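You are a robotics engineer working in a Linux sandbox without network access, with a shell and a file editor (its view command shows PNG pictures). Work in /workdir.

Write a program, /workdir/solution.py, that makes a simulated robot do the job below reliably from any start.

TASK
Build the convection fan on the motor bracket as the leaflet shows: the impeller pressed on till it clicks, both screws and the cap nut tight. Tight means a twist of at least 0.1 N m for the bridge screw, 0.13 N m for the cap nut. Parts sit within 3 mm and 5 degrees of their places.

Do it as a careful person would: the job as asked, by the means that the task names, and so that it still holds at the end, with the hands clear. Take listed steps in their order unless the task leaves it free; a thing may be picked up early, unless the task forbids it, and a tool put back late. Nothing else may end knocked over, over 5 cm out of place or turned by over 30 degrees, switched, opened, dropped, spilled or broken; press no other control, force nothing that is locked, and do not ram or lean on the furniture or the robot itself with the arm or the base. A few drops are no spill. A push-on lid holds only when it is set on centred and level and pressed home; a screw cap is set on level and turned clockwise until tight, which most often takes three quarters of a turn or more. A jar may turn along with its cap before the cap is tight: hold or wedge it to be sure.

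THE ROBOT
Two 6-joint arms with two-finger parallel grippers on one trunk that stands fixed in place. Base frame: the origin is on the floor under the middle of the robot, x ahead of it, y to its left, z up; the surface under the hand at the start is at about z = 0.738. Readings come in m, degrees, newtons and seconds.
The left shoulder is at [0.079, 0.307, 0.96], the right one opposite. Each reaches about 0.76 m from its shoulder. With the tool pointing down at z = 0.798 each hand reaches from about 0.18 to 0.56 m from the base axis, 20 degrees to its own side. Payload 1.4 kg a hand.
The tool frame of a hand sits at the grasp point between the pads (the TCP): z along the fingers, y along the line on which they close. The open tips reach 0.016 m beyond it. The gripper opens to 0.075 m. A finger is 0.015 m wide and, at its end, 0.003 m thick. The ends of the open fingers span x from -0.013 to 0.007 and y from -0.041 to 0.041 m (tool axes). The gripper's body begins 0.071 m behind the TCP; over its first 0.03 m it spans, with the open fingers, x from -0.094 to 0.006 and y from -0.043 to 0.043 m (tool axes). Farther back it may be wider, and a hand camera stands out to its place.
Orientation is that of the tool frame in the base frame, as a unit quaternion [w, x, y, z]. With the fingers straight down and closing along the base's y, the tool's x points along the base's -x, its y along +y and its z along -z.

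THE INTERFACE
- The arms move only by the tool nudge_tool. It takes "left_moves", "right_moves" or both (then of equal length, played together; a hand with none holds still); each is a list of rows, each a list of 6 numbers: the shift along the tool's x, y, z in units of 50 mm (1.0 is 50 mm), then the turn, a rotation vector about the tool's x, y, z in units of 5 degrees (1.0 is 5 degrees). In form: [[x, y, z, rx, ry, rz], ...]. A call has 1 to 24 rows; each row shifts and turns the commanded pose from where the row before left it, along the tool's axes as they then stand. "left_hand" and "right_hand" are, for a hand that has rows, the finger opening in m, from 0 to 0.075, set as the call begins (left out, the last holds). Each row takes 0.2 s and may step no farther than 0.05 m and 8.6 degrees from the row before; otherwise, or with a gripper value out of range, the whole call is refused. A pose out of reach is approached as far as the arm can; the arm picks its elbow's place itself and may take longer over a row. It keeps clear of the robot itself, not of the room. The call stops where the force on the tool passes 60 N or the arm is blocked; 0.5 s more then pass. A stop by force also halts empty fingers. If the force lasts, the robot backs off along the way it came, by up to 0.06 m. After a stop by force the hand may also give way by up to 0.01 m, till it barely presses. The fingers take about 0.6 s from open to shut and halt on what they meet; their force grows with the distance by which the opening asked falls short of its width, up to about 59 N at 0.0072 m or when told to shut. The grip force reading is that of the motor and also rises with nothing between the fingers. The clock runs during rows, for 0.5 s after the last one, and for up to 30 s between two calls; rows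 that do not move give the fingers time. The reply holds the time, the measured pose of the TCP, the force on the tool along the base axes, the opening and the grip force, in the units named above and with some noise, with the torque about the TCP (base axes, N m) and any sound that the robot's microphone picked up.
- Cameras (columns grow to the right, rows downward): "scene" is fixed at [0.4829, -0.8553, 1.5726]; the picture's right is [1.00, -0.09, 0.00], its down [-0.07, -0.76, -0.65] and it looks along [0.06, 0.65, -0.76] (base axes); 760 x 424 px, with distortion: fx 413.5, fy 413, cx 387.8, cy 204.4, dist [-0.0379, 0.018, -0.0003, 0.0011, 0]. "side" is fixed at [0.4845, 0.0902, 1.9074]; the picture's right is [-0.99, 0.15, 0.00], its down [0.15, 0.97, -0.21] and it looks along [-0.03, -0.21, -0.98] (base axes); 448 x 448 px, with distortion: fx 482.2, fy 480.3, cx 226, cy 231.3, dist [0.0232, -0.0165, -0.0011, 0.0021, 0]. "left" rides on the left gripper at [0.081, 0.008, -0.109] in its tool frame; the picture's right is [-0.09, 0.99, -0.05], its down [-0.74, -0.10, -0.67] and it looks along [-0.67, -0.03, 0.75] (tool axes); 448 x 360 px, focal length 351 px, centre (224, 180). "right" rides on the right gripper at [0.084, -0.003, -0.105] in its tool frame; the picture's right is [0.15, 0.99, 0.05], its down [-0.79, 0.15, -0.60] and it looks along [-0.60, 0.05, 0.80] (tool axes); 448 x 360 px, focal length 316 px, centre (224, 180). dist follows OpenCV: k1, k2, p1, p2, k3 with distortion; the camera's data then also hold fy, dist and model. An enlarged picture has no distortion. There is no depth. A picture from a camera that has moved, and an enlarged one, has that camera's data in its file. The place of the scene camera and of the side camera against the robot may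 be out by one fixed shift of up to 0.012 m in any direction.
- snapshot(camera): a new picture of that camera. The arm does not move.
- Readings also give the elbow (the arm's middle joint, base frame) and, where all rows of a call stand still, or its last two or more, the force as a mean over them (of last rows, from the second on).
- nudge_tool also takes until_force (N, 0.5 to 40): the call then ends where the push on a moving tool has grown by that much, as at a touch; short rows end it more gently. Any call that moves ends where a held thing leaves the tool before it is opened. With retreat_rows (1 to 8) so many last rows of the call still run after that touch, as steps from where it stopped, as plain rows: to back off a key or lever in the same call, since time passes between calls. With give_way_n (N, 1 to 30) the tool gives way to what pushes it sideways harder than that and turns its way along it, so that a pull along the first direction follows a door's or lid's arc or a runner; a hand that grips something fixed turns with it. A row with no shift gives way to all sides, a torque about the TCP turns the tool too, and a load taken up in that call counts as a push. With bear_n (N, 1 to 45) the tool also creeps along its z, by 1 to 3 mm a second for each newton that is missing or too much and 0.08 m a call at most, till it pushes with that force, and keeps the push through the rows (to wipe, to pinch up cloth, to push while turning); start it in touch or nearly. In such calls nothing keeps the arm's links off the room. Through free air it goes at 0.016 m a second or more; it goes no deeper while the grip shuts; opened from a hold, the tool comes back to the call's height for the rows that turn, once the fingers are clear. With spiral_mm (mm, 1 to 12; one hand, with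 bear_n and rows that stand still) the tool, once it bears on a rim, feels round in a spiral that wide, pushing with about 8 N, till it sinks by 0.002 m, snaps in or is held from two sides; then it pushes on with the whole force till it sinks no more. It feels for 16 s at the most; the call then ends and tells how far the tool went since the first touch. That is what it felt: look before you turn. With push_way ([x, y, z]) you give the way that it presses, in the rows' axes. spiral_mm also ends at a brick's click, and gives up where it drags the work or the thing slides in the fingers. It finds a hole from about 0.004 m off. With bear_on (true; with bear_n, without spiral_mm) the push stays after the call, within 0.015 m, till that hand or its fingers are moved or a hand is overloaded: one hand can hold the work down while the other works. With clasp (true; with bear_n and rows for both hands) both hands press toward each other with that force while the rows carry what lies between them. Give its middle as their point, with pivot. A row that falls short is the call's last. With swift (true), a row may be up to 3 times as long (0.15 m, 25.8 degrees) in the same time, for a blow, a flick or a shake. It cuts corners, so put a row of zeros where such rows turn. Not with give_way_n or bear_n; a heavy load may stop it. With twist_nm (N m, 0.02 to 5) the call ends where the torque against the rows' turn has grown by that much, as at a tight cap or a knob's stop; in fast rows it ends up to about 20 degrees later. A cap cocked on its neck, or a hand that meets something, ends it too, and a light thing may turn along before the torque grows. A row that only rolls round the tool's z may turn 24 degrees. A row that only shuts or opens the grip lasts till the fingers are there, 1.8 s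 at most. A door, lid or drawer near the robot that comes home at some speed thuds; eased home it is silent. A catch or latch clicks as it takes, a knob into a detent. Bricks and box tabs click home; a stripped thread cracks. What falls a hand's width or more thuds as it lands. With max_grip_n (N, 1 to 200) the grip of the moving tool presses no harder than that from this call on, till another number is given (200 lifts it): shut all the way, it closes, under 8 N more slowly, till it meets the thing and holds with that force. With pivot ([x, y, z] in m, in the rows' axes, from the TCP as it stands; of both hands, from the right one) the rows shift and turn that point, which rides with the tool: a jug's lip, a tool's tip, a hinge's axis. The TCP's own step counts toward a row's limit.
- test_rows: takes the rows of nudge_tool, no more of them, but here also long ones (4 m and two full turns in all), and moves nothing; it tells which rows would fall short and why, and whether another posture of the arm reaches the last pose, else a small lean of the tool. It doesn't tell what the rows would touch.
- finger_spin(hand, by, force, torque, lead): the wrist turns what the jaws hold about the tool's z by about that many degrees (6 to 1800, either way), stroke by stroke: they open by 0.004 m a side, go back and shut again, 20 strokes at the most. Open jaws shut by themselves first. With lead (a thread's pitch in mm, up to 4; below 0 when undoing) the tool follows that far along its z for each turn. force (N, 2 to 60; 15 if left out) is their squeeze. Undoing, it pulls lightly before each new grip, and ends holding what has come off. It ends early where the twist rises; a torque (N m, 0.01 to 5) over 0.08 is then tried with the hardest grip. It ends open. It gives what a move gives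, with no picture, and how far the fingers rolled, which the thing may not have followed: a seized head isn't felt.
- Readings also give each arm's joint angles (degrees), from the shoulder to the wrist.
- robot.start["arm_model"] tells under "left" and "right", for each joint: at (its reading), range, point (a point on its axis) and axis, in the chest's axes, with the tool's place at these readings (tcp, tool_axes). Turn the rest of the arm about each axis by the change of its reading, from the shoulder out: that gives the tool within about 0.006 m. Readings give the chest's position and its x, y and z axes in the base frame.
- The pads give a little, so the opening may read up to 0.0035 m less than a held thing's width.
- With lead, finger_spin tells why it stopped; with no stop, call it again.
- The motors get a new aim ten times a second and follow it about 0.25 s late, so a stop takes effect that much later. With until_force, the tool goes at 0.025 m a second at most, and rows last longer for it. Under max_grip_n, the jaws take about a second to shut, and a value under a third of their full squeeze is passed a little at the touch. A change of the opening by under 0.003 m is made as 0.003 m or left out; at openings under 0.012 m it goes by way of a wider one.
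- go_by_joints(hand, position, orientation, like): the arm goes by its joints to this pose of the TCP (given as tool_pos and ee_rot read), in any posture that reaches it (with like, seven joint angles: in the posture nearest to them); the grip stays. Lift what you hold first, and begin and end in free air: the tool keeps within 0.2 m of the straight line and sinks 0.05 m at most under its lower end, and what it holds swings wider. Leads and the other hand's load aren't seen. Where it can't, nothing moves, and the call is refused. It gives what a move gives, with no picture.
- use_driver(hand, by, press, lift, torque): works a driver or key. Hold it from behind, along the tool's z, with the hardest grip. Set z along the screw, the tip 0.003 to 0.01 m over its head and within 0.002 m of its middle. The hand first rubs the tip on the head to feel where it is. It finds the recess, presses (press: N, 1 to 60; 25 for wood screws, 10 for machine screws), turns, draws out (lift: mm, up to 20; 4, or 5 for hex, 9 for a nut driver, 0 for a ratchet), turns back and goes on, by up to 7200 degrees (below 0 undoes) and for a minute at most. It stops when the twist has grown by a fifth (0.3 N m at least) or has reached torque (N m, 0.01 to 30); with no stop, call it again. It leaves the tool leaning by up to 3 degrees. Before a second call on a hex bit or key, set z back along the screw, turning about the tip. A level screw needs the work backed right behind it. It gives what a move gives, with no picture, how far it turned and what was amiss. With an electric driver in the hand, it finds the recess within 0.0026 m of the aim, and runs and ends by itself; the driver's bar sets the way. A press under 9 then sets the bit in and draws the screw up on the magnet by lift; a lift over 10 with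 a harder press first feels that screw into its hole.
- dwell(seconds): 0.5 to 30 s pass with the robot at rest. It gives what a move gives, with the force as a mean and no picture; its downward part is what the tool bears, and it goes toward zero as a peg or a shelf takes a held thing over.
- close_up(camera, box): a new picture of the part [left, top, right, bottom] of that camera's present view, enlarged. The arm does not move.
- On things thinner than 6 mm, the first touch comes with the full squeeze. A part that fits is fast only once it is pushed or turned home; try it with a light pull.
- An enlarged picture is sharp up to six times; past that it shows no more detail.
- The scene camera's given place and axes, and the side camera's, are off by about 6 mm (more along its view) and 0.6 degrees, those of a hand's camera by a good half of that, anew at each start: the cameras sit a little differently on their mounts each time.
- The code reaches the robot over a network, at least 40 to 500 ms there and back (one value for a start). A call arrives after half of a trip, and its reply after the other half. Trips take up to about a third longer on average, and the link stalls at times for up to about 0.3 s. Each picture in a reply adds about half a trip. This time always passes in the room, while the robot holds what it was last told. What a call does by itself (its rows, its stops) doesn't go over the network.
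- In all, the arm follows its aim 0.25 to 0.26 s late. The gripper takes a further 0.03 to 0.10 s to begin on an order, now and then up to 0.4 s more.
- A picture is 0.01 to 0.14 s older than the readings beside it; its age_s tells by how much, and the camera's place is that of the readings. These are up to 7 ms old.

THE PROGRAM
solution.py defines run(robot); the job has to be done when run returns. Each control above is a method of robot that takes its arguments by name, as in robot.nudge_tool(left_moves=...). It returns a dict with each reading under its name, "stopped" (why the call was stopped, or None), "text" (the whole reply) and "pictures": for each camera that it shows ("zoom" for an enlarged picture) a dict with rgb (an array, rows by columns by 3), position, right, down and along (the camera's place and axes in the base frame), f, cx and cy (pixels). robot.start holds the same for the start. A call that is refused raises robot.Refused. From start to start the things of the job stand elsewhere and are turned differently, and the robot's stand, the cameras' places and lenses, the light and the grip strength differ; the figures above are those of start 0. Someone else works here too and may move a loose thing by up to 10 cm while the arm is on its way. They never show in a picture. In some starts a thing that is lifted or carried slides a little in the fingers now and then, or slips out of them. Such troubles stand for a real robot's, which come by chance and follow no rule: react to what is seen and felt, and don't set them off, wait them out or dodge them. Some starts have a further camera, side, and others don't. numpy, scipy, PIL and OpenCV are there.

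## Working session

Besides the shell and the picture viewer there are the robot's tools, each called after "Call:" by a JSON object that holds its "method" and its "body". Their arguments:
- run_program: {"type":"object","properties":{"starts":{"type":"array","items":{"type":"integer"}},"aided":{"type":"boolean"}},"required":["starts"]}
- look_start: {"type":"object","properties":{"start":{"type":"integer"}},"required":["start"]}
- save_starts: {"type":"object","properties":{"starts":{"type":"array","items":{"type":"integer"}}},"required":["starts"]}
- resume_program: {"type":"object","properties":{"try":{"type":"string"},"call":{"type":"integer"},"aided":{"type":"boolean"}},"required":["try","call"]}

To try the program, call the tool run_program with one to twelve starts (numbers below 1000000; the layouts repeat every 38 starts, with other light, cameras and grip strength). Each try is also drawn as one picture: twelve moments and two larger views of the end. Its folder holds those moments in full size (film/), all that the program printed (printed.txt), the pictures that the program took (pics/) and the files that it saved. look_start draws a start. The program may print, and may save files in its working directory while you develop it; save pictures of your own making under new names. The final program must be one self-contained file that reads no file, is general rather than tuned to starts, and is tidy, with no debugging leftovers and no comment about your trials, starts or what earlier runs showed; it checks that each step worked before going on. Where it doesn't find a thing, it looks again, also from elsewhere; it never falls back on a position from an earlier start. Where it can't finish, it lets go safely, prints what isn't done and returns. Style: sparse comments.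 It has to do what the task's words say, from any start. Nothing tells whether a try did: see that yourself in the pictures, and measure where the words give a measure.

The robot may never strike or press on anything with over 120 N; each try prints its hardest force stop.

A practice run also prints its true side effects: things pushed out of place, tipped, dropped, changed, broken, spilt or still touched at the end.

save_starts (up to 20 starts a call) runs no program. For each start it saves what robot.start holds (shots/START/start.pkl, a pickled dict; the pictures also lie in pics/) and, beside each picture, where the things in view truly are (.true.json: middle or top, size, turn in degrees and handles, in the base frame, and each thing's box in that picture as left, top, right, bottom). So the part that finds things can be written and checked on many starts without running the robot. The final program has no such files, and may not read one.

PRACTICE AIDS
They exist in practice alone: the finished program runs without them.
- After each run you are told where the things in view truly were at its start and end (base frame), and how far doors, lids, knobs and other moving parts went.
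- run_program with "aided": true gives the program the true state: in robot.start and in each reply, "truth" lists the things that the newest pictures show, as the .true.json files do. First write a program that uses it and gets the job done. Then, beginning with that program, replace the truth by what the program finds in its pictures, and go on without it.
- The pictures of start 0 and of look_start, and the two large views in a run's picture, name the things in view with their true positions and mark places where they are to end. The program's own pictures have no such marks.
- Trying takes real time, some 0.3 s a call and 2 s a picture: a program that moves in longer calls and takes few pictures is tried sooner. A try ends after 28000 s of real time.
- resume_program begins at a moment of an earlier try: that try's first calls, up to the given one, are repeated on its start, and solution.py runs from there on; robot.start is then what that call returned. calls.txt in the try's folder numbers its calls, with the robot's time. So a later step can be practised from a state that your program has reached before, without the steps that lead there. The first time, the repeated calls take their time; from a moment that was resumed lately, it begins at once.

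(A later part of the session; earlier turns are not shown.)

```bash
cd /workdir && wc -l src/*.py && cat lg.sh win.sh sm.sh build.sh && cat src/l_job.py
```

```text
   146 src/a_geom.py
   121 src/b_shapes.py
    68 src/c_parts.py
   197 src/d_vision.py
   101 src/e_belief.py
   273 src/f_arm.py
   134 src/g_world.py
   129 src/h_space.py
   219 src/i_plan.py
   656 src/j_skills.py
   331 src/k_find.py
   256 src/l_job.py
  2631 total
#!/bin/bash
# lg.sh START [RUN] ; F=1 keeps fits
R=$(ls -d /workdir/runs/$2*_start$1 | tail -1); P="  fit|  trim|^ +[~^]+$"; [ -n "$F" ] && P=" none$|  trim|^ +[~^]+$"
grep -v -E "$P" $R/log.txt | sed 's/np.float64//g; s/\(\.[0-9][0-9]\)[0-9]*/\1/g; s/  */ /g' | cut -c1-${W:-170}
#!/bin/bash
# win.sh START RUN FROM TO
/workdir/lg.sh $1 $2 | awk -F'[# ]' -v a=$3 -v b=$4 '$2>=a && $2<=b' | grep -v "CHECKP\|torque grew" | sed 's/Style(x=\([-0-9.]*\), z=\([-0-9.]*\).*)/S(\1,\2)/' | cut -c1-${C:-170}
#!/bin/bash
# sm.sh RUN : one summary per start
for d in /workdir/runs/$1_start*; do
  L=$d/log.txt
  echo "== ${d##*_start}: seated $(grep -c 'seated True' $L) tight $(grep -c 'tight True True' $L) picks $(grep -c ' PICK' $L) $(grep -E 'DONE|GAVE UP|^[A-Za-z]*Error' $L | head -1 | cut -c1-90) $(grep ' real ' $L | sed 's/\.[0-9]*//g')"
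  grep TROUBLE $L | sed 's/ TROUBLE the//; s/ \[.*//; s/stopped in row.*hand)://; s/; the commanded.*//; s/is not where it should be/lost/' | tr '\n' ';' | cut -c1-${W:-600}; echo
done | grep -v '^$'
#!/bin/bash
cd /workdir; cat src/*.py > dev/core.py; cat dev/core.py dev/debug.py > dev/lib.py
if [ -n "$1" ]; then cat dev/lib.py "$@" > solution.py; else cp dev/core.py solution.py; fi
python3 -m py_compile solution.py

# ---------------------------------------------------------------- the job

PLATE = np.array([0.08, 0.055])
DETOUR = {'rotor': 3.5, 'impeller': 2.5}


class Builder(Finder):
    """Goes through the leaflet, and finds a way on when a step goes wrong."""

    def __init__(self, robot):
        super().__init__(robot)
        self.seats, self.site, self.builder, self.touched = leaflet(), None, None, False
        self.bad_sites, self.prepared, self.sought = [], set(), set()

    def loose(self, kind=None):
        seated = [seat.part for seat in self.seats]
        return [thing for thing in self.things
                if thing not in seated and thing.kind not in ('bracket', 'rest') and kind in (None, thing.kind)]

    def carrier(self):
        return next((arm for arm in self.arms if arm.held), None)

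    def outlook(self, thing):
        """A plan for a part as the fan will stand when its turn comes."""
        turn = max(k for k, seat in enumerate(self.seats) if seat.kind == thing.kind)
        earlier = [('bracket', np.zeros(3))] + [(seat.kind, seat.place) for seat in self.seats[:turn] if seat.kind != thing.kind]
        gone = [other for other in self.things if other.kind in dict(earlier)]
        return Plan(self, thing, self.seats[turn].target(self.site), gone,
                    [apply(self.site, SKINS[kind] + place) for kind, place in earlier])

    def shift(self, thing, later, limit=np.inf, depth=0):
        """Moves a part to a handier place, or first what is in its way. Tells whether anything was moved."""
        plan = Plan(self, thing, None)
        holds = plan.some_holds()
        if limit > 7 and (not holds or holds[0].cost > 5) and self.unblock(thing, depth):
            return True
        if not holds:
            return depth == 0 and thing.parent is self.top and self.draw(thing)
        cost, hold, T = plan.halfway(holds, later, self.builder, limit)
        say('halfway', thing.kind, len(holds), cost, limit)
        if hold:
            self.pick(hold)
            self.set_down(hold.arm, T)
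        return hold is not None

    def unblock(self, thing, depth=0):
        """Moves one of the parts away that leave the fingers no room at this one."""
        tree = cKDTree(thing.points())
        gaps = {other: tree.query(other.points())[0].min() for other in self.loose() if other is not thing}
        near = [other for other in sorted(gaps, key=gaps.get)[:4] if gaps[other] < 0.15 and depth < 2]
        for group in itertools.chain(*(itertools.combinations(near, n) for n in (1, 2))):
            holds = Plan(self, thing, None, group).some_holds()
            if holds and holds[0].cost < 4.5 and any(self.shift(other, self.outlook(other), depth=depth + 1) for other in group):
                return True
        return False

    def put_aside(self, arm):
        thing, hold = arm.held, arm.hold
        plan = Plan(self, thing, None)
        hold.grip, hold.space, hold.cost = inv(thing.local()), plan.spaces[arm], 0
        T = self.site if thing.kind == 'bracket' else plan.halfway([hold], self.outlook(thing), self.builder)[2]
        if T is None:
            raise Trouble(f'there is no place to set the {thing.kind} down')
        self.set_down(arm, T)

    def sites(self, bracket):
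        """Poses for the bracket at which one arm can build the fan and the other can help, the best first."""
        parts = [(thing, thing.points()[::1 + len(thing.skin) // 60, :2]) for thing in self.loose()]
        fixed = np.vstack([self.clutter] + [rest.points() for rest in self.known('rest')])
        low, tall = (cKDTree(np.vstack([fixed[fixed[:, 2] > self.level() + z, :2], [9, 9]])) for z in (0, 0.11))
        plate = np.array(list(itertools.product(*(np.linspace(-half, half, 9) for half in PLATE), [0])))

        def cost(T, arm, moved):
            place, floor = T[:2, 3], apply(T, plate)[:, :2]
            helper = norm(place - arm.partner.base[:2])
            total = ((max(abs(norm(place - arm.base[:2]) - 0.38) - 0.025, 0) / 0.014) ** 2 + (max(helper - 0.42, 0) / 0.13) ** 2
                     + (wrap(yaw_of(T) - bearing(place - arm.base[:2]) - np.pi / 2, np.pi) / (18 * DEG)) ** 2
                     + 150 * max(0.17 - tall.query(place)[0], 0) + 100 * max(helper - 0.66, 0))
            if total > 9 or moved and (low.query(floor)[0].min() < 0.014 or self.inland(floor).min() < 6 * MM):
                return np.inf
            for thing, points in parts:
                total += 0.5 * DETOUR.get(thing.kind, 2) * (
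                    (moved and (abs((points - place) @ T[:2, :2]) - PLATE).max(1).min() < 0.012)
                    or 0.5 * (helper > 0.44 and norm(points[0] - arm.base[:2]) > 0.6))
            return total + moved * (1.5 + 2 * norm(place - bracket.place()[:2]))
        options = [(bracket.pose(), arm, False) for arm in self.arms]
        for arm, radius, inward, askew in itertools.product(
                self.arms, np.arange(0.33, 0.44, 0.01), np.arange(0, 66, 1.5) * DEG, np.arange(-30, 31, 10) * DEG):
            heading = inward * arm.mirror
            place = (arm.base + rot(UP * heading)[:, 0] * radius)[:2]
            options.append((yawed(heading + np.pi / 2 + askew, [*place, self.level()]), arm, True))
        costs = [cost(*option) for option in options]
        for k in np.argsort(costs):
            if costs[k] < np.inf and all(norm(options[k][0][:2, 3] - bad) > 0.025 for bad in self.bad_sites * options[k][2]):
                say('site', costs[k], costs[:2], options[k][0][:2, 3], yaw_of(options[k][0]) / DEG, options[k][1].side, options[k][2])
                yield options[k]

    def place_bracket(self):
        """One move toward having the bracket where the arms can work on it. Tells when it is there."""
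        if self.carrier():
            return self.put_aside(self.carrier())
        if not self.known('bracket') and not self.search('bracket'):
            raise Trouble('the bracket is not to be found')
        bracket = self.mounted['bracket'] = self.known('bracket')[0]
        for self.site, self.builder, moved in itertools.islice(self.sites(bracket), 12):
            if not moved:
                self.examine(None, bracket)
                return True
            gaps = {thing: (abs(apply(inv(self.site), thing.points())[:, :2]) - PLATE).max(1).min() for thing in self.loose()}
            crowd = [thing for thing in gaps if gaps[thing] < 7 * MM]
            target = Target([self.site, self.site @ yawed(np.pi)])
            hold = Plan(self, bracket, target, crowd).direct(bracket.pose(), 9)[1]
            if hold and not crowd:
                self.site = target.best(hold.space, hold.grip, hold.width)[1]
                self.pick(hold)
                return self.set_down(hold.arm, self.site)
            if hold and any(self.shift(thing, self.outlook(thing)) for thing in crowd):
                return False
            if not Plan(self, bracket, None).some_holds() and self.unblock(bracket):
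                return False
            self.bad_sites.append(self.site[:2, 3])
        raise Trouble('the bracket cannot be brought within reach')

    def prepare(self):
        """Moves one part that the growing fan would put out of reach. Tells when there is none."""
        if self.carrier():
            return self.put_aside(self.carrier())
        for thing in [thing for thing in self.loose() if thing not in self.prepared]:
            later = self.outlook(thing)
            if thing.parent is not self.top and self.shift(thing, later):
                return False
            if later.direct(thing.pose(), 4)[1] is None:
                costs = [min([hold.cost for hold in plan.some_holds()], default=HOPELESS) for plan in (Plan(self, thing, None), later)]
                say('prepare', thing.kind, costs)
                if costs[1] >= min(costs[0] + 1.5, HOPELESS) and self.shift(thing, later):
                    return False
            self.prepared.add(thing)
        return True

    def fill(self, seat):
        """One move toward having the part in its seat. Tells when it is there."""
        arm, self.site = self.carrier(), self.mounted['bracket'].pose()
        self.touched = bool(arm or seat.part)
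        if arm:
            _, goal, short = seat.target(self.site).best(Space(self, arm), inv(arm.held.local()), arm.hold.width, 2)
            arm.hold.tries += 1
            if arm.held.kind != seat.kind or goal is None or arm.hold.blind or arm.hold.tries > 2 + (seat.kind != 'screw'):
                return self.put_aside(arm)
            self.mount(arm, seat, goal, short)
        elif not seat.part:
            if not self.loose(seat.kind) and not self.search(seat.kind):
                raise Trouble(f'the {seat.kind} is not to be found')
            plans = [Plan(self, thing, seat.target(self.site)) for thing in self.loose(seat.kind)]
            plans = [plan for plan in plans if plan.thing.parent is not self.top] or plans
            options = sorted(((*plan.direct(plan.thing.pose(), HOPELESS), plan) for plan in plans), key=lambda option: option[0])
            cost, hold, _ = options[0]
            say('PLAN', seat.kind, cost)
            if not any(cost > 3 and self.shift(plan.thing, plan, cost - DETOUR.get(seat.kind, 2)) for _, _, plan in options):
                if hold is None:
                    raise Trouble(f'the {seat.kind} cannot be taken where it lies')
                self.pick(hold)
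        else:
            if seat.kind in THREADS:
                self.tighten(seat, self.builder.partner)
            seat.done = True
        return seat.done

    def lose(self, thing):
        self.last_seen[thing.kind] = thing.place(thing.middle)
        self.things.remove(thing)
        self.sought.discard(thing.kind)
        for seat in self.seats:
            if seat.part is thing:
                seat.clear()

    def recover(self, trouble):
        """Takes stock after a trouble: what has left the fingers or its place has to be found anew."""
        lost, begun = getattr(trouble, 'thing', None), self.seats[0].part is not None
        for arm in self.arms:
            self.belief.fade(arm.offset, 1, np.eye(6) * (0.15 * DEG) ** 2)
            if arm.held:
                arm.read(self.robot.dwell(seconds=1.0))
            if arm.holding() and arm.held is lost:
                arm.hold.blind, lost = True, None
            elif arm.held and not arm.holding():
                lost, arm.held = arm.held, None
                arm.drag.carry(0)
        if lost in self.things and not (begun and lost.kind == 'bracket'):
            self.lose(lost)
        for arm in sorted(self.arms, key=lambda arm: arm.busy):
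            if not arm.parked:
                arm.relax()
                self.withdraw(arm, 0.05 * arm.busy, 0.03 * self.touched)
                if arm.partner.busy:
                    self.park(arm)
        if self.touched and not self.regain() and not self.carrier():
            raise Trouble('the fan cannot be made out')

    def gather(self):
        """Searches once for each part that has gone missing, so that the hands know what lies where."""
        for kind in [kind for kind in self.missing() if kind not in self.sought]:
            self.sought.add(kind)
            while self.missing()[kind] and self.search(kind, kind not in self.last_seen):
                pass

    def persist(self, move, *arguments):
        """Repeats a move until it tells that its goal is reached."""
        troubles, pending = [], None
        for _ in range(30):
            try:
                CHECKPOINT(self, pending)
                if pending:
                    self.recover(pending)
                    pending = None
                if not self.carrier() and move != self.finish:
                    self.gather()
                if move(*arguments):
                    return
            except (Trouble, self.robot.Refused) as trouble:
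                say('TROUBLE', trouble, tr(getattr(getattr(trouble, 'thing', None), 'kind', None)))
                pending = trouble
                troubles.append(str(trouble))
                if troubles.count(str(trouble)) > 5:
                    raise
        raise Trouble('too many moves were in vain')

    def build(self):
        if self.shore is None:
            self.survey()
        if not self.seats[0].part:
            self.persist(self.place_bracket)
            self.persist(self.prepare)
        for seat in self.seats:
            if not seat.done:
                self.persist(self.fill, seat)

    def finish(self):
        """Sets down what is still held and takes the hands away."""
        if self.carrier():
            return self.put_aside(self.carrier())
        for arm in sorted(self.arms, key=lambda arm: arm.busy):
            self.park(arm)
        return True


def run(robot):
    builder = Builder(robot)
    try:
        builder.build()
    except (Trouble, robot.Refused) as trouble:
        print(f'Stopped: {trouble}. Not done:', ', '.join(seat.kind for seat in builder.seats if not seat.done))
    try:
        builder.persist(builder.finish)
    except (Trouble, robot.Refused) as trouble:
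        print(f'The hands could not be taken clear: {trouble}')
```

```bash
cd /workdir && cat src/j_skills.py
```

```text
# ---------------------------------------------------------------- handling

# For threaded parts: their height when tight, and the height of the fingertips that turn them.
THREADS = {'screw': (51.8 * MM, 64.6 * MM), 'nut': (116 * MM, 119 * MM)}
TURN = 2 * np.pi
SHUT, ROLLS = 3 * MM, np.array([-90, 0, 90]) * DEG


class Lost(Trouble):
    """A thing is not where it was thought to be."""

    def __init__(self, thing):
        super().__init__(f'the {thing.kind} is not where it should be')
        self.thing = thing


class Seat:
    """Where a part belongs on the bracket, and the rim of the other part at which it is threaded on."""

    def __init__(self, kind, x, z, guide, rim, top):
        self.kind, self.guide, self.done = kind, guide, False
        self.place, self.rim, self.top = np.array([x, 0, z]) * MM, np.array([x, 0, rim]) * MM, top * MM
        self.clear()

    def clear(self):
        self.part, self.tries, self.rounds, self.turned = None, 0, 0, 0.0

    def target(self, site):
        turns = {'stator': TURNS[:1], 'bridge': TURNS[::12]}.get(self.kind, TURNS)
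        return Target([site @ yawed(turn, self.place) for turn in turns], self.top + 0.015 - self.place[2],
                      {'screw': 60, 'rotor': 32, 'nut': 12, 'impeller': 10}.get(self.kind, 25) * DEG,
                      {'screw': 3, 'nut': 0, 'impeller': 0, 'bridge': 0}.get(self.kind, 12) * MM)


def leaflet():
    on_shaft = ('rotor', 118.7, 126.7)
    return [*(Seat('long spacer', x, 7, 'bracket', 58, 58) for x in (-26, 26)),
            Seat('rotor', 0, 8, 'bracket', 18, 50), Seat('stator', 0, 23, 'bracket', 58, 126.7),
            *(Seat('short spacer', x, 43, 'bracket', 58, 58) for x in (-26, 26)),
            Seat('bush', 0, 43, *on_shaft), Seat('bridge', 0, 55, *on_shaft),
            *(Seat('screw', x, 57.5, 'bridge', 9, 64) for x in (-26, 26)),
            Seat('disc', 0, 73, *on_shaft), Seat('collar', 0, 85, *on_shaft), Seat('impeller', 0, 97, *on_shaft),
            Seat('washer', 0, 112, *on_shaft), Seat('nut', 0, 121, *on_shaft)]


def poke(arm, point, askew, tilt, roll):
    """The tool's pose with its shut fingertips resting on a point."""
    T = pose(point, hand_axes(bearing(point - arm.base) + askew, tilt) @ rot(UP * roll)) @ pose(-TIP)
    return pose(UP * (point[2] - tips(T, SHUT))) @ T


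class Hands(Bench):
    """Takes things, carries them and sets them down."""

    def travel(self, arm, T, opening=None):
        if not arm.partner.busy:
            self.park(arm.partner)
        arm.parked = False
        self.move(arm, T, opening)

    def move(self, arm, T, opening=None):
        """Goes to T by a free way. The fingers are set at once, or on arrival if they have no room here."""
        space, goal = Space(self, arm), np.clip(arm.joints(T), LOWEST + DEG, HIGHEST - DEG)
        if opening and min(space.hand_room(arm.pose(), width) for width in np.linspace(arm.width, opening, 7)) > 8 * MM:
            arm.follow(space.route(goal, max(arm.width, opening)), opening)
        else:
            arm.follow(space.route(goal, arm.width))
            if opening:
                arm.grip(opening)

    def park(self, arm):
        if not arm.parked:
            self.move(arm, pose(arm.base + [0.2, -0.22 * arm.mirror, 0.04], hand_axes(-0.8 * arm.mirror, 10 * DEG)))
            arm.parked = True

    def withdraw(self, arm, least=0.03, margin=0.0):
        """Rises straight up until nothing stands between the fingers or in the held part, nor within a margin of them."""
        low = arm.held.points() if arm.held else apply(arm.pose(), [TIP])
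        points = Space(self, arm).points
        near = cKDTree(low[:, :2]).query(points[:, :2])[0] < (5 * MM if arm.held else arm.width / 2) + margin
        height = max(least, points[near, 2].max(initial=0) + 0.015 - low[:, 2].min())
        goal = arm.pose()[2, 3] + min(height, 0.13)
        for tolerance in (MM, 7 * MM, 7 * MM):
            if goal - arm.pose()[2, 3] > tolerance:
                arm.rise(goal - arm.pose()[2, 3], (5 if arm.held else 8) * MM)
        arm.busy = False

    def look(self, arm, thing, doubt=None, turn=0):
        """Measures a thing, and its neighbours, with the arm's camera."""
        margin = 0 if doubt is None else 2.4 * doubt[0, 0] ** 0.5
        view = self.zoom(arm.side, thing.place(thing.middle), thing.size + 0.008 + margin)
        faint = thing.parent is not self.top and thing.pose()[2, 2] < 0.5
        found = self.measure(view, thing, doubt, 0.33 - 0.09 * faint if thing.kind == 'screw' else 0.45, turn)
        if found:
            self.measure_others(view, thing.place(), thing.size + 0.02, thing)
        return found

    def peer(self, point):
        """Brings a free hand's camera close over a point, from a side that it has not looked from yet. Gives that arm."""
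        options, arms = [], [arm for arm in self.arms if not (arm.held or arm.partner.held or arm.busy)]
        for arm, tilt, roll, lean, distance in itertools.product(
                arms, (-0.3, 0, 0.25, 0.5, 0.75), (-1.6, -0.8, 0, 0.8, 1.6), (-0.45, 0, 0.45), (0.13, 0.2)):
            axes = hand_axes(bearing(point - arm.base), tilt, lean) @ rot(UP * roll)
            T = pose(point, axes) @ pose([0.4 * (distance - 0.05), 0, -distance])
            eye = apply(T, arm.mount[:3, 3])
            cost = (0.3 * awkwardness(arm.joints(T)) + 2 * angle_between(eye - point, UP) ** 2 + 5 * distance + 0.5 * arm.parked
                    + sum(3 * np.exp(-(norm(eye - other) / 0.08) ** 2) for other in self.eyes[-4:]))
            options.append((cost, arm, T, eye))
        spaces = {arm: Space(self, arm) for arm in arms}
        free = (option for option in sorted(options, key=lambda option: option[0])
                if option[0] < np.inf and spaces[option[1]].room(option[1].joints(option[2]), 0.075) > 0.02)
        for _, arm, T, eye in itertools.islice(free, 4):
            self.eyes.append(eye)
            with suppress(Blocked):
                self.travel(arm, T, 0.075)
                return arm
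        return None

    def vantages(self, arm, point):
        """Arms to look at a point with: the given one where it stands, then from two more places."""
        return filter(None, itertools.chain([arm], map(self.peer, [point] * 2)))

    def examine(self, arm, thing):
        """Makes sure of a loose thing that may have shifted a little."""
        doubt = thing.doubt(deviations(6, 0, 0, 6), pivot=thing.middle)
        if not any(self.look(eye, thing, doubt, np.pi) for eye in self.vantages(arm, thing.place(thing.middle))):
            raise Lost(thing)

    def measure_others(self, view, point, radius, done, guide=None, arm=None):
        """Measures what stands round a point, and gives what was seen. A guide is sought farther afield."""
        near = [thing for thing in self.things if thing is not done and norm(thing.points() - point, axis=1).min() < radius]
        return [thing for thing in sorted(near, key=lambda thing: -thing.size) if self.measure(
            view, thing, thing.doubt(deviations(0.8, 0.3, 0.2, 1.5)) if thing is guide else None, 0.5, astray=arm)]

    def pick(self, hold):
        arm, thing = hold.arm, hold.thing

        def aim(distance):
            return pose(hold.back * distance) @ thing.pose() @ hold.grip
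        say('PICK', thing.kind, thing.place() / MM, arm.side, 'tilt', hold.tilt / DEG, 'room', hold.room / MM, 'cost', hold.cost, hold.style, 'q', arm.joints(hold.tool) / DEG)
        space, wide = Space(self, arm), min(hold.width + 0.026, 0.075)
        distance = max((0.045, 0.065, 0.09, 0.12), key=lambda d: (
            slack(arm.joints(aim(d))) > 0, min(space.hand_room(aim(d), wide), 0.012) + 6 * MM * hold.in_sight(d)))
        hidden = not hold.in_sight(distance)
        if hidden:
            self.examine(None, thing)
        self.travel(arm, aim(distance), wide)
        seen = self.look(arm, thing, thing.doubt(deviations(6, 0, 0, 6), pivot=thing.middle), np.pi)
        if not (seen or hidden):
            self.failed.append(hold.tool)
            raise Lost(thing)
        planned, hold = hold, Hold(Space(self, arm, [thing]), thing, thing.pose(), hold.style, bearing(aim(0)[:3, 1]), hold.tilt)
        if hold.check() > planned.cost + 1.5 or norm(untwist(inv(planned.tool) @ hold.tool) / deviations(12, 12, 12, 12)) > 1:
            raise Trouble(f'the {thing.kind} has moved')
        if space.hand_room(aim(distance), hold.opening) > 6 * MM:
            distance = min(distance, np.ptp(thing.points()[:, 2]) + 6 * MM)
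        self.failed.append(hold.tool)
        arm.relax()
        arm.go(aim(distance), opening=hold.opening)
        if not self.look(arm, thing, thing.doubt(deviations(1.5 if seen else 3, 0.5, 0, 1))) and hold.in_sight(distance):
            raise Trouble(f'the {thing.kind} cannot be made out between the fingers')
        if hold.room < 5 * MM:
            arm.trim(PAD, apply(aim(distance), PAD), max(0.25 * hold.room, 0.5 * MM), tries=4)
        start = arm.pose()
        arm.follow(arm.line(start, pose(apply(aim(0), PAD) - apply(start, PAD)) @ start, 4 * MM))
        arm.trim(PAD, apply(aim(0), PAD), 1.2 * MM, tries=3)
        say('pick miss', (arm.pose() - aim(0))[:3] @ [*PAD, 1] / MM)
        arm.grip(0, 4)
        say('width', arm.width / MM, arm.reply[arm.side + '_grasp_force'], tr(thing.kind))
        if not -4 * MM < arm.width - hold.width < 3 * MM:
            arm.grip(hold.opening)
            raise Trouble(f'the grip on the {thing.kind} missed')
        self.failed.clear()
        self.attach(hold)
        self.withdraw(arm)

    def attach(self, hold):
        """The jaws have centred and squared the thing."""
        arm, thing = hold.arm, hold.thing
        T = inv(arm.pose()) @ thing.pose()
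        spot, across = apply(T, hold.spot), np.array([0, 1.0, 0])
        axis, axes = hold.style.axis, T[:3, :3] @ rot(UP * hold.style.turn)
        width = across - axes[:, 2] * axes[1, 2] if axis is None else axes[:, axis] * np.sign(axes[1, axis])
        squared = np.eye(3) if hold.blind else swing(width, across)
        thing.fix(arm, arm.pose() @ pose(spot * [1, 0, 1], squared) @ pose(-spot) @ T)
        thing.loosen(thing.doubt(np.array([1 * MM, 0.4 * MM, 0.8 * MM, 0.5 * DEG, DEG, 0.5 * DEG]), arm.pose()[:3, :3], hold.spot))
        arm.held, arm.hold = thing, hold
        arm.drag.carry(thing.weight)

    def check_held(self, arm, view):
        thing, errors = arm.held, np.array([3 * MM, 0.2 * MM, 3 * MM, 0.3 * DEG, 6 * DEG, 0.3 * DEG])
        before, slip = thing.local(), thing.doubt(errors, arm.pose()[:3, :3], arm.hold.spot)
        if thing.kind in (*SPINNING, 'bracket'):
            slip += thing.doubt(deviations(0, 0, 0, 4), pivot=arm.hold.spot)
        thing.loosen(slip / 2500)
        least, turn = 0.33 if thing.kind in ('screw', 'bracket') else 0.4, np.pi * (thing.kind in ('impeller', 'nut'))
        if not arm.holding() or not any(self.measure(view, thing, slip * k, least, turn) for k in (1, 6)):
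            raise Lost(thing)
        if angle_between(before[:3, 2], thing.local()[:3, 2]) > 6 * DEG or norm((before - thing.local())[:3, 3]) > 6 * MM:
            raise Trouble(f'the {thing.kind} has slid in the fingers')

    def release(self, arm):
        thing = arm.held
        thing.weight = max(arm.drag.x[arm.drag.weight][0], 0)
        arm.drag.carry(0)
        arm.send(arm.rows_to(arm.command(arm.q, push=1)) + [STILL])
        space, floor = Space(self, arm), tips(arm.pose(), arm.width) + 2 * MM
        thing.fix(self.top, thing.pose())
        arm.held, wide = None, min(arm.hold.width + 0.022, 0.075)
        arm.grip(arm.hold.width + RELEASE)
        if thing.kind != 'bracket' and min(space.hand_room(arm.pose(), wide - less, floor) for less in (0, 8 * MM)) > 5 * MM:
            arm.grip(wide, 0)
        self.withdraw(arm)

    def set_down(self, arm, T):
        thing = arm.held

        def over(height):
            return pose(UP * height) @ T @ inv(thing.local())
        say('SET DOWN', thing.kind, T[:3, 3] / MM, T[2, 2], 'q', arm.joints(over(0)) / DEG)
        self.travel(arm, over(0.025))
        if not arm.hold.blind:
            self.check_held(arm, self.zoom(arm.side, thing.place(thing.middle), thing.size + 0.012))
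        arm.relax()
        gap = max(0, self.level() - tips(over(0), arm.width))
        arm.go(over(gap + 6 * MM), 5 * MM)
        for depth in (2 * MM, 5 * MM, 8 * MM):
            arm.go(over(gap - depth), 2 * MM, free=False)
            say('lower', (thing.place() - T[:3, 3]) / MM, arm.reply[arm.side + '_contact_force'], tr(thing.kind))
            if thing.place()[2] - T[2, 3] > gap - depth + 2 * MM:
                break
        self.release(arm)
        thing.fix(self.top, pose((thing.place() - T[:3, 3]) * [1, 1, 0]) @ T)
        thing.loosen(thing.doubt(deviations(2, 0.1, 0.1, 3), pivot=thing.middle))
        self.examine(arm, thing)

    def draw(self, thing):
        """Slides a part that no hand can take toward a handier place, with fingertips behind or on it. Tells if it could."""
        spaces, points = {arm: Space(self, arm, [thing]) for arm in self.arms}, thing.points()
        others = cKDTree(Space(self, self.arms[0], [thing] + [rest for rest in self.things if (
            rest.kind, thing.kind) == ('rest', 'washer')]).points[:, :2])
        offsets = points - thing.place(thing.middle)
        rise = offsets[norm(offsets[:, :2], axis=1) < 0.012, 2].max()

        def at(arm, tilt, roll, contact, shift=0.0):
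            return pose(shift + np.zeros(3)) @ poke(arm, thing.place(thing.middle) + UP * rise + contact, 0, tilt, roll)

        def room(shift):
            return min(others.query((points + shift)[:, :2])[0].min(), self.inland(thing.place(thing.middle) + shift))

        def cost(way):
            arm, tilt, _, contact, shift = way
            return (40 * abs(norm((thing.place() + shift - arm.base)[:2]) - 0.38) + 30 * max(0.04 - room(shift), 0) + tilt ** 2
                    + sum(spaces[arm].cost(at(*way[:4], end), 0, 8 * MM) for end in (0, shift, UP * 0.03)) - 3 * contact.any())
        ways = [(arm, tilt, roll, behind * (-way * ((-offsets @ way).max() + 9 * MM) - UP * 5 * MM), way * 0.035)
                for way in [rot(UP * turn)[0] for turn in TURNS[::2]]
                if min(room(way * k * 9 * MM) for k in (1, 2, 3, 4)) >= min(room(0 * way), 4 * MM)
                for arm, tilt, roll, behind in itertools.product(self.arms, np.arange(-32, 65, 8) * DEG, ROLLS, (0, 1))]
        best = min(ways, key=cost, default=None)
        if best is None or cost(best) == np.inf or rise > 0.02:
            return False
        arm, way, shift = best[0], best[:4], best[4]
        say('DRAW', thing.kind, arm.side, np.array(way[1:3]) / DEG, way[3] / MM, shift / MM, cost(best), tr(thing.kind))
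        self.travel(arm, at(*way, UP * 0.03), SHUT)
        if not self.look(arm, thing, thing.doubt(deviations(6, 0, 0, 6), pivot=thing.middle), np.pi):
            self.examine(None, thing)
< truncated lines 268-397 >
...def touch(self, arm, guide, spot, over):
        """Learns the held part's height by setting it down on a spot of the guide."""
        thing = arm.held

        def height():
            return (thing.place() - guide.place(spot))[2:]
        arm.go(over(guide.place(spot), 5 * MM), 5 * MM)
        for depth in np.arange(2, 15, 3) * MM:
            arm.go(over(guide.place(spot), -depth), 2 * MM, free=False)
            say('touch', (thing.place() - guide.place(spot)) / MM, arm.reply[arm.side + '_contact_force'])
            if arm.reply[arm.side + '_contact_force'][2] > 2.2 or height() > 5.5 * MM - depth:
                self.belief.fade(arm.wobble[:3], 1, np.eye(3) * (height() / 2) ** 2)
                self.belief.learn(height, thing.slots() + guide.slots(), np.eye(1) / (0.3 * MM) ** 2)
                return arm.rise(4 * MM, 2 * MM)
        raise Trouble(f'the {guide.kind} is not felt under the {thing.kind}')

    def centre(self, arm, point, over, tolerance):
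        yaw = bearing(over(point, 0)[:3, 1]) if arm.held.kind in KEYED else None
        arm.trim(arm.held.local()[:3, 3], point, tolerance, yaw, False)

    def thread(self, arm, seat, over):
        """Brings the held part over the seat's rim, and feels it on."""
        thing, guide, space = arm.held, self.mounted[seat.guide], Space(self, arm)

        def rim():
            return guide.place(seat.rim)

        def depth():
            return (rim() - thing.place())[2]
        heights = self.mounted['bracket'].place()[2] + seat.top - rim()[2] + np.array([0.015, 0.04, 0.06, 0.08])
        self.travel(arm, max((over(rim(), height) for height in heights), key=lambda T: (
            slack(arm.joints(T)) > 0, min(space.hand_room(T, arm.width), 9 * MM))))
        if not (self.inspect(arm, guide, rim()) or self.inspect(arm, guide, rim(), self.fixed) or arm.hold.tries > 1):
            raise Trouble('the fan is not in sight')
        arm.relax()
        if thing.kind == 'screw':
            self.touch(arm, guide, seat.rim * [1.27, 1, 1], over)
        for attempt in range(7):
            way = arm.downward(thing.local()[:3, 3])[1]
            arm.follow(arm.line(over(rim(), -depth()), over(rim() - way * 4 * MM, 0), 4 * MM))
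            if attempt % 2 == 0:
                self.inspect(arm, guide, rim(), self.fixed if attempt == 2 else ())
            offset = rot(UP * (2.4 * attempt + arm.hold.tries))[0] * 0.5 * MM * np.sqrt(attempt * arm.hold.tries)
            self.centre(arm, rim() + offset, over, 0.3 * MM if seat.guide == 'bracket' else 0.5 * MM)
            if all(self.peck(arm, rim(), deep * MM) for deep in ([4.5] if thing.kind in THREADS else [4.5, 8])):
                return
        raise Trouble(f'the {thing.kind} does not go on')

    def peck(self, arm, rim, deep):
        """Lowers the held part past a rim, and shakes it as long as that helps. Tells whether it went half way."""
        thing = arm.held

        def depth():
            return (rim - thing.place())[2]
        if depth() < deep / 2:
            down = arm.downward(thing.local()[:3, 3])[0] * (deep - depth())
            arm.follow([arm.q + down * share for share in (0.25, 0.5, 0.75, 1)], free=False)
            say('peck', thing.kind, (thing.place() - rim) / MM, arm.reply[arm.side + '_contact_force'], rel(thing))
        before = -np.inf
        while before + 0.3 * MM < depth() < deep / 2:
            if norm((thing.place() - rim)[:2]) > 4.5 * MM:
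                raise Trouble(f'the {thing.kind} is pushed aside')
            before = depth()
            self.wiggle(arm, arm.pose(), 5 * MM)
            say('wiggled', (thing.place() - rim) / MM, rel(thing))
        return depth() >= deep / 2

    def slide(self, arm, seat, over, short):
        """Lowers a threaded part to its seat, or `short` of it, and works it past snags. Gives the height left."""
        thing, snags = arm.held, 0
        near = (2 if thing.kind in (*KEYED, *THREADS, 'rotor') else 5) * MM

        def home():
            return self.mounted['bracket'].place(seat.place)

        def height():
            return (thing.place() - home())[2]
        while snags < 5 and (height() > short + 1.2 * MM or thing.kind == 'nut'):
            wanted = max(height() - (0.016 if height() + seat.place[2] > 0.09 else 0.01), short or -3 * MM)
            arm.follow(arm.line(over(home(), height()), over(home(), wanted), 4 * MM), free=False)
            stuck = height()
            if stuck > max(wanted + 3 * MM, near):
                say('stuck', wanted / MM, (thing.place() - home()) / MM, arm.reply[arm.side + '_contact_force'], rel(thing))
                arm.follow([arm.joints(over(home(), stuck + 1.5 * MM))], free=False)
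                if thing.kind == 'bridge' and stuck < 6 * MM:
                    self.inspect(arm, None, home())
                    self.centre(arm, home() + UP * stuck, over, 0.8 * MM)
                self.wiggle(arm, over(home(), stuck), 9 * MM)
                snags += 1
            elif wanted <= short:
                break
        say('slid', short / MM, (thing.place() - home()) / MM, arm.reply[arm.side + '_contact_force'], rel(thing))
        return height()

    def press(self, arm, seat, over):
        """Pushes the held part on, harder and harder, till it clicks."""
        home, arm.heard = self.mounted['bracket'].place(seat.place), ''
        for push in range(8, 63, 6):
            arm.send(arm.rows_to(arm.command(arm.joints(over(home, (arm.held.place() - home)[2])), push=push)) + [STILL])
            say('press', push, (arm.held.place() - home) / MM, arm.reply[arm.side + '_contact_force'], rel(arm.held))
            if 'click' in arm.heard or 'snap' in arm.heard:
                return True
        return False

    def mount(self, arm, seat, goal, short):
        thing, bracket = arm.held, self.mounted['bracket']
        goal = inv(bracket.pose()) @ goal

        def over(point, height):
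            return pose(point + UP * height, (bracket.pose() @ goal)[:3, :3]) @ inv(thing.local())
        say('MOUNT', thing.kind, arm.side, 'short', short / MM, 'q', arm.joints(over(bracket.place(seat.place), 0)) / DEG)
        self.thread(arm, seat, over)
        left = self.slide(arm, seat, over, short)
        if left > min(short + 2.5 * MM, 4.5 * MM) if thing.kind in THREADS else left > seat.top - seat.place[2] - 4 * MM:
            raise Trouble(f'the {thing.kind} does not go in far enough')
        clicked = thing.kind != 'impeller' or self.press(arm, seat, over)
        self.release(arm)
        self.assume(thing, seat.place, 0 if thing.kind in KEYED else yaw_of(goal), 2)
        if seat.guide == 'rotor' or thing.kind == 'stator':
            self.mounted['rotor'].loosen(self.mounted['rotor'].doubt(deviations(0.05, 0, 0.5, 0)))
        seen = self.seated(arm, thing, seat.place[2] + (3 * MM if clicked else MM), 10)
        say('seated', seen, thing.local()[:3, 3] / MM, thing.local()[:2, 2] / DEG, rel(thing))
        if not seen:
            raise Trouble(f'the {thing.kind} is not home')
        self.assume(thing, seat.place, 0 if thing.kind in KEYED else yaw_of(thing.local()), 0.7)
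        self.mounted[thing.kind], seat.part = thing, thing

    def assume(self, thing, place, yaw, height_error):
        bracket = self.mounted['bracket']
        thing.fix(bracket, bracket.pose() @ yawed(yaw, place))
        across, tilt = (0.2, 1.5) if thing.kind == 'rotor' else (0.5, 0.5)
        thing.loosen(thing.doubt(deviations(across, height_error, tilt, 0.7)))

    def seated(self, arm, thing, limit, height_error):
        """Whether a part on the fan is seen to lie no higher than the limit."""
        doubt, high = thing.doubt(deviations(0.3, height_error, 1, 6 if thing.kind == 'nut' else 2)), 0
        for eye in self.vantages(arm, thing.place(thing.middle)):
            self.review(eye.side)
            if self.look(eye, thing, doubt, np.pi * (thing.kind in SPINNING)):
                high += 1
                if thing.local()[2, 3] < limit or high > 1:
                    break
        if not high:
            say('unseen', rel(thing))
            raise Lost(thing)
        return thing.local()[2, 3] < limit

    def review(self, camera, shift=3):
        """Measures the whole fan anew, in case it has shifted on the bench by some millimetres."""
        bracket = self.mounted['bracket']
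        view = self.zoom(camera, bracket.place(UP * 0.04), 0.074 + 2 * shift * MM)
        seen = self.measure(view, bracket, bracket.doubt(deviations(shift, 0, 0, 3)), 0.5, 2 * (shift - 3) * DEG)
        for impeller in [thing for thing in self.things if thing.kind == 'impeller' and thing.parent is bracket and not seen]:
            bracket.loosen(bracket.doubt(deviations(shift / 2, 0, 0, 1)))  # the impeller hides the rest
            seen = self.measure(view, impeller, impeller.doubt(deviations(0.3, 0.5, 0.3, 4)), 0.5, np.pi)
        self.measure_others(view, bracket.place(), 0.13, bracket)
        return seen

    def sector(self, arm, thing, tool, width):
        """The longest run of clockwise turns about a part through which the hand can take this pose."""
        space, axis = Space(self, arm, [thing]), thing.place()

        def free(turn):
            T = yawed(turn, axis) @ pose(-axis) @ tool
            q = arm.joints(T)
            return slack(q) > 2 * DEG and min(space.hand_room(T, width, apply(T, TIP)[2] + 4 * MM), space.link_room(q)) > 3 * MM
        turns = arm.joints(tool)[5] - np.arange(-112, 113, 8) * DEG
        return max((list(run) for good, run in itertools.groupby(turns, free) if good), key=len, default=[])

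    def tighten(self, seat, helper):
        """Turns a screw or the nut tight, while the other hand holds against it."""
        thing, bracket, (tight, level) = seat.part, self.mounted['bracket'], THREADS[seat.kind]
        opening, spot = (GRIPS[thing.kind][0].width + 9) * MM, np.array([seat.place[0], 0, level])

        def at(turn, lift=0.0):
            return plumb(bracket.place(spot + UP * lift), turn)
        seat.tries += 1
        if seat.kind == 'nut':
            self.wedge(helper)
        turns, arm = max(((self.sector(arm, thing, at(0), opening), arm) for arm in self.arms if not arm.busy),
                         key=lambda pair: len(pair[0]) - 4 * (pair[1] is helper))
        if seat.kind == 'screw' and turns and seat.tries < 4:
            with suppress(Blocked):
                self.steady(arm.partner, [arm.surface(arm.joints(at(turn))) for turn in np.linspace(turns[0], turns[-1], 4)])
                turns = self.sector(arm, thing, at(0), opening)
        if len(turns) < 4:
            raise Trouble(f'there is no room to turn the {thing.kind}')
        spare = min(2 * (seat.tries - seat.rounds - (len(turns) < 20)), len(turns) // 4)
        turns, middle = turns[spare:len(turns) - spare], turns[len(turns) // 2]
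        say('TIGHTEN', arm.side, turns[0] / DEG, turns[-1] / DEG)
        self.travel(arm, at(middle, 0.027), opening)
        self.review(arm.side)
        if not self.look(arm, thing, thing.doubt(deviations(0.3, 3, 1, 5)), np.pi) and seat.tries > 1:
            self.seated(None, thing, np.inf, 3)
            self.travel(arm, at(middle, 0.027), opening)
        arm.go(at(middle), 4 * MM)
        spinner = Spinner(arm, seat, bracket.place(spot), turns, opening)
        felt = spinner.drive_nut() if seat.kind == 'nut' else spinner.drive_screw()
        seat.rounds += 1
        arm.grip(opening, 1)
        arm.rise(0.027, 5 * MM)
        self.assume(thing, [seat.place[0], 0, tight], 0, 1.5)
        self.mounted['bridge'].loosen(self.mounted['bridge'].doubt(deviations(0.5, 0.3, 0.3, 1)))
        down = self.seated(arm, thing, tight + 2.5 * MM, 4)
        say('tight', down, felt, thing.local()[:3, 3] / MM, rel(thing))
        if not (down and felt or seat.rounds > 1 and (down or felt)):
            raise Trouble(f'the {thing.kind} is not tight yet')
        if not felt:
            print(f'The {thing.kind} is down, but the fingers slip on it before the full twist is felt.')
        if arm.partner.busy:
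            self.park(arm)
            self.withdraw(arm.partner, 0.05)

    def steady(self, arm, swept):
        """Holds the bracket down by its plate, clear of the points that the other arm will sweep."""
        bracket, spaces = self.mounted['bracket'], {0: Space(self, arm, extra=swept), 0.04: Space(self, arm)}

        def at(spot, askew, tilt, roll, lift=0.0):
            return poke(arm, bracket.place([*spot, 7 * MM + lift]), askew, tilt, roll)

        def cost(way):
            return (way[2] - 40 * DEG) ** 2 + sum(spaces[h].cost(at(*way, h), self.level() + 9 * MM, 0.022) for h in spaces)
        spots = itertools.product(np.linspace(-0.067, 0.067, 4), (-0.044, 0.044))
        way = min(itertools.product(spots, np.linspace(-0.8, 0.8, 5), np.arange(30, 61, 10) * DEG, ROLLS), key=cost)
        say('STEADY', arm.side, way[0], np.array(way[1:]) / DEG, cost(way), arm.joints(at(*way)) / DEG)
        if cost(way) == np.inf:
            raise Blocked('the plate is out of reach')
        self.travel(arm, at(*way, 0.04), SHUT)
        self.review(arm.side)
        arm.relax()
        arm.go(at(*way), 5 * MM, free=False)
        arm.send([row for push in (2, 4, 6, 8) for row in arm.rows_to(arm.command(arm.joints(at(*way)), push=push))])
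        say('steady', apply(inv(bracket.pose()) @ arm.pose(), TIP) / MM, arm.reply[arm.side + '_contact_force'], tr('bracket'))
        arm.busy = True

    def wedge(self, arm):
        """Puts shut fingertips between two vanes of the impeller, so that the rotor cannot turn along."""
        impeller = self.mounted['impeller']
        space, toward = Space(self, arm, (impeller,)), bearing(arm.base - impeller.place())

        def at(gap, tilt, roll, lift=0.0):
            gap += wrap(yaw_of(impeller.pose()) + np.pi / 8 - gap, np.pi / 4)
            axes = hand_axes(np.pi + (gap + toward) / 2, tilt) @ rot(UP * roll)
            return pose(impeller.place() + rot(UP * gap) @ [0.049, 0, 0.01 + lift], axes) @ pose(-TIP)

        def cost(way):
            return 2 * (way[0] - toward) ** 2 + 9 * (way[1] - 65 * DEG) ** 2 + (way[2] > 0) + sum(
                awkwardness(q) + tightness(space.room(q, 0), 0.02) for q in (arm.joints(at(*way, h)) for h in (0, 0.05)))
        first = toward + wrap(yaw_of(impeller.pose()) + np.pi / 8 - toward, np.pi / 4)
        way = min(itertools.product(first + np.arange(-1, 2) * np.pi / 4, np.array([48, 55, 65, 75]) * DEG,
                                    np.array([-90, 90]) * DEG), key=cost)
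        say('WEDGE', np.array(way) / DEG, toward / DEG, cost(way))
        self.travel(arm, at(*way, 0.05), SHUT)
        arm.relax()
        for lift in (0.022, 0):
            if not any(self.look(arm, impeller, impeller.doubt(deviations(off, off, 0.3, 4)), np.pi) for off in (0.5, 3)):
                raise Trouble('the impeller cannot be made out')
            arm.go(at(*way, lift), 5 * MM)
        arm.busy = True
```

```bash
cd /workdir && ./lg.sh 5 040 | grep -E "TIGHTEN|STEADY|steady|tight|WEDGE|TROUBLE|regrip|prove" | cut -c1-150 | head -80
```

```text
#466 TROUBLE the screw is not where it should be [([468, 128, 744], 74.0, 76), ([558, 286, 744], 177.0, 76)]
#604 STEADY right ((-0.06), 0.04) [45.84 50. 90. ] 2.17 [ 37.91 79.18 -47.7 22.84 -42.15 40.79]
#611 steady [-67.24 44.36 8.4 ] [1.5, 0.7, 8.4] [([379, 138, 769], -117.0, 0)]
#611 TIGHTEN left 90.06 2.06
#621 regrip [-1.41 -0.46 16.97] [0. 0. 0.] 9.7 58.0
#629 regrip [ 0.8 -0.68 17.09] [ 0.04 -0.03 0. ] 9.7 57.8
#637 regrip [-0.31 -0.12 16.96] [-0.09 -0.14 0. ] 9.7 58.0
#645 regrip [ 0.58 -0.01 19.13] [ 0.05 -0.16 0. ] 9.7 58.3
#654 regrip [ 1.4 0.28 18.8 ] [ 0.13 -0.2 0. ] 9.8 58.1
#662 regrip [-0.66 -0.29 17.45] [ 0.2 -0.2 0. ] 9.8 57.4
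#670 regrip [-0.66 -0.56 17.22] [ 0.03 -0.2 0. ] 9.9 58.1
#678 regrip [ 0.1 0.16 17.83] [-0.05 -0.22 0. ] 9.9 58.2
#686 regrip [ 1.1 -0.05 17.38] [ 0.12 -0.23 0. ] 9.7 58.4
#693 regrip [-0.39 -0.43 18.15] [ 0.14 -0.23 0. ] 9.7 57.8
#701 regrip [ 0.68 -0.08 17.07] [-0.11 -0.23 0. ] 9.8 58.2
#709 regrip [ 0.72 -0.36 18.27] [-0.19 -0.22 0. ] 9.9 58.0
#718 regrip [ 0.52 0.31 18.11] [-0.4 -0.22 0. ] 9.8 58.0
#726 regrip [ 0.45 0.36 18.41] [ 0.02 -0.25 0. ] 9.7 57.7
#734 regrip [ 0.94 -0.27 17.08] [ 0.11 -0.11 0. ] 9.7 58.4
#742 regrip [ 0.01 -0.49 17.7 ] [-0. -0.11 0. ] 9.7 58.1
#751 regrip [ 0.63 -0.13 17.18] [-0.21 -0.11 0. ] 9.7 57.9
#759 regrip [-0.13 -0.37 18.01] [-0.26 -0.11 0. ] 9.8 57.7
#767 regrip [ 0.19 0.15 19.08] [-0.42 -0.11 0. ] 9.9 57.4
#775 regrip [ 0.36 -0.02 17.09] [-0.25 -0.14 0. ] 9.7 58.5
#784 regrip [ 0.23 0.88 19.27] [-0.31 -0.13 0. ] 9.7 57.8
#792 regrip [ 1.33 -0.03 17.64] [-0.03 -0.06 0. ] 9.8 57.9
#800 regrip [-0.61 -0.1 18.2 ] [-0.2 -0.04 0. ] 9.8 57.9
#808 regrip [ 1.06 -0.13 18.21] [-0.25 -0.04 0. ] 9.7 57.9
#817 regrip [ 0.75 0.25 16.98] [-0.22 -0.05 0. ] 9.7 58.4
#825 regrip [ 0.68 0.89 19.71] [ 0. -0.05 0. ] 9.7 58.1
#833 regrip [-0.18 -1.39 17.06] [ 0.38 -0.05 0. ] 9.8 57.7
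#841 regrip [ 0.96 -0.02 17.62] [-0.34 -0.04 0. ] 9.9 58.1
#850 regrip [ 0.46 -0.11 17.63] [-0.25 -0.05 0. ] 9.9 57.9
#856 regrip [-3.62 -0.59 17.05] [-0.3 -0.15 -0.22] 9.9 57.9
#864 regrip [ 1.36 -0.26 17.2 ] [-0.39 -0.16 -0.22] 9.9 58.5
#872 regrip [ 0.15 -0.43 17.37] [-0.37 -0.18 -0.22] 9.8 58.4
#881 regrip [ 0.24 -0.37 17.46] [-0.51 -0.24 -0.22] 9.8 58.4
#889 regrip [ 0.52 0.36 17.67] [-0.5 -0.27 -0.22] 9.9 58.0
#897 regrip [ 0.98 -0.11 18.68] [-0.17 -0.28 -0.22] 9.9 58.1
#905 regrip [ 0.79 0.06 17.85] [-0.35 -0.24 -0.22] 9.7 57.8
#914 regrip [-0.72 -0.15 19.6 ] [-0.27 -0.24 -0.22] 9.7 57.9
#922 regrip [ 0.71 0. 18.4 ] [-0.45 -0.24 -0.22] 9.8 58.0
#930 regrip [-0.21 -0.21 17.21] [-0.47 -0.23 -0.22] 9.8 57.8
#938 regrip [ 0.33 -0.08 17.45] [-0.51 -0.24 -0.22] 9.8 58.3
#947 regrip [-0.52 0.51 19.34] [-0.58 -0.24 -0.22] 9.9 57.9
#955 regrip [ 0.13 -0.25 17.15] [-0.4 -0.24 -0.22] 9.8 58.0
#963 regrip [ 0.43 -0.04 17.46] [-0.55 -0.23 -0.22] 9.7 57.9
#971 regrip [-0.48 0.61 17.98] [-0.63 -0.22 -0.22] 9.8 57.4
#979 regrip [-0.23 -0.21 18.28] [-0.35 -0.22 -0.22] 9.9 58.7
#987 regrip [ 0.25 -0.55 18.28] [-0.5 -0.22 -0.22] 9.9 57.8
#995 regrip [ 0.09 0.12 17.36] [-0.7 -0.27 -0.22] 9.9 58.1
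#1003 regrip [ 0.01 -0.12 18.76] [-0.57 -0.29 -0.22] 9.8 58.3
#1012 regrip [ 0.02 -0.16 17.82] [-0.55 -0.29 -0.22] 9.8 57.7
#1020 regrip [ 0.78 -0.41 17.25] [-0.54 -0.32 -0.22] 9.7 57.7
#1028 regrip [-0.03 -0.58 17.47] [-0.63 -0.33 -0.22] 9.7 58.1
#1036 regrip [ 1.28 0.12 17.7 ] [-1.02 -0.29 -0.22] 9.8 58.0
#1045 regrip [-0.29 0.15 19.53] [-0.67 -0.32 -0.22] 9.7 57.7
#1053 regrip [ 0.47 -0.26 17.13] [-0.62 -0.32 -0.22] 9.7 58.0
#1061 regrip [-0.49 -0.41 17.86] [-0.78 -0.32 -0.22] 9.8 58.5
#1069 regrip [ 0.89 0.5 19.47] [-0.93 -0.33 -0.22] 9.8 57.8
#1078 regrip [ 0.43 -0.01 17.52] [-0.7 -0.33 -0.22] 9.9 57.7
#1086 regrip [ 0.09 0.02 17.45] [-0.76 -0.3 -0.22] 9.8 58.1
#1094 regrip [ 0.61 0.11 17.2 ] [-0.83 -0.28 -0.22] 9.9 57.6
#1102 regrip [ 0.56 -0.34 17.7 ] [-0.81 -0.28 -0.22] 9.9 58.0
#1111 regrip [ 1.08 -0.18 17.87] [-0.96 -0.29 -0.22] 9.9 58.8
#1119 regrip [-0.48 0.68 19.87] [-1.04 -0.29 -0.22] 9.7 57.8
#1127 regrip [ 0.45 -0.28 17.37] [-0.61 -0.3 -0.22] 9.7 58.1
#1135 regrip [-0.22 0.18 18.76] [-0.85 -0.29 -0.22] 9.7 57.6
#1144 regrip [ 0.59 0.02 17.68] [-0.76 -0.29 -0.22] 9.8 58.3
#1152 regrip [ 1.65 0.02 17.85] [-0.73 -0.29 -0.22] 9.8 57.5
#1160 regrip [ 0.05 -0.08 18.41] [-0.84 -0.29 -0.22] 9.8 58.2
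#1168 regrip [-0.56 0.06 18.06] [-0.83 -0.29 -0.22] 9.8 58.3
#1177 regrip [ 0.18 0.07 17.28] [-0.92 -0.28 -0.22] 9.8 58.2
#1185 regrip [ 0.21 -0.32 17.18] [-0.94 -0.27 -0.22] 9.7 58.1
#1193 regrip [-0.13 -0.26 17.69] [-1.04 -0.27 -0.22] 9.7 58.0
#1201 regrip [ 0.09 0.42 19.36] [-0.92 -0.3 -0.22] 9.8 58.1
#1210 regrip [ 0.14 -0.59 17.67] [-0.78 -0.3 -0.22] 9.9 58.5
#1216 regrip [-1.23 -0.68 17.61] [-1.07 -0.14 -0.5 ] 9.8 58.2
#1224 regrip [ 2.03 0.81 18.49] [-1.23 -0.15 -0.5 ] 9.9 58.0
#1232 regrip [-0.25 -0.49 17.7 ] [-0.73 -0.16 -0.5 ] 9.8 58.6
```

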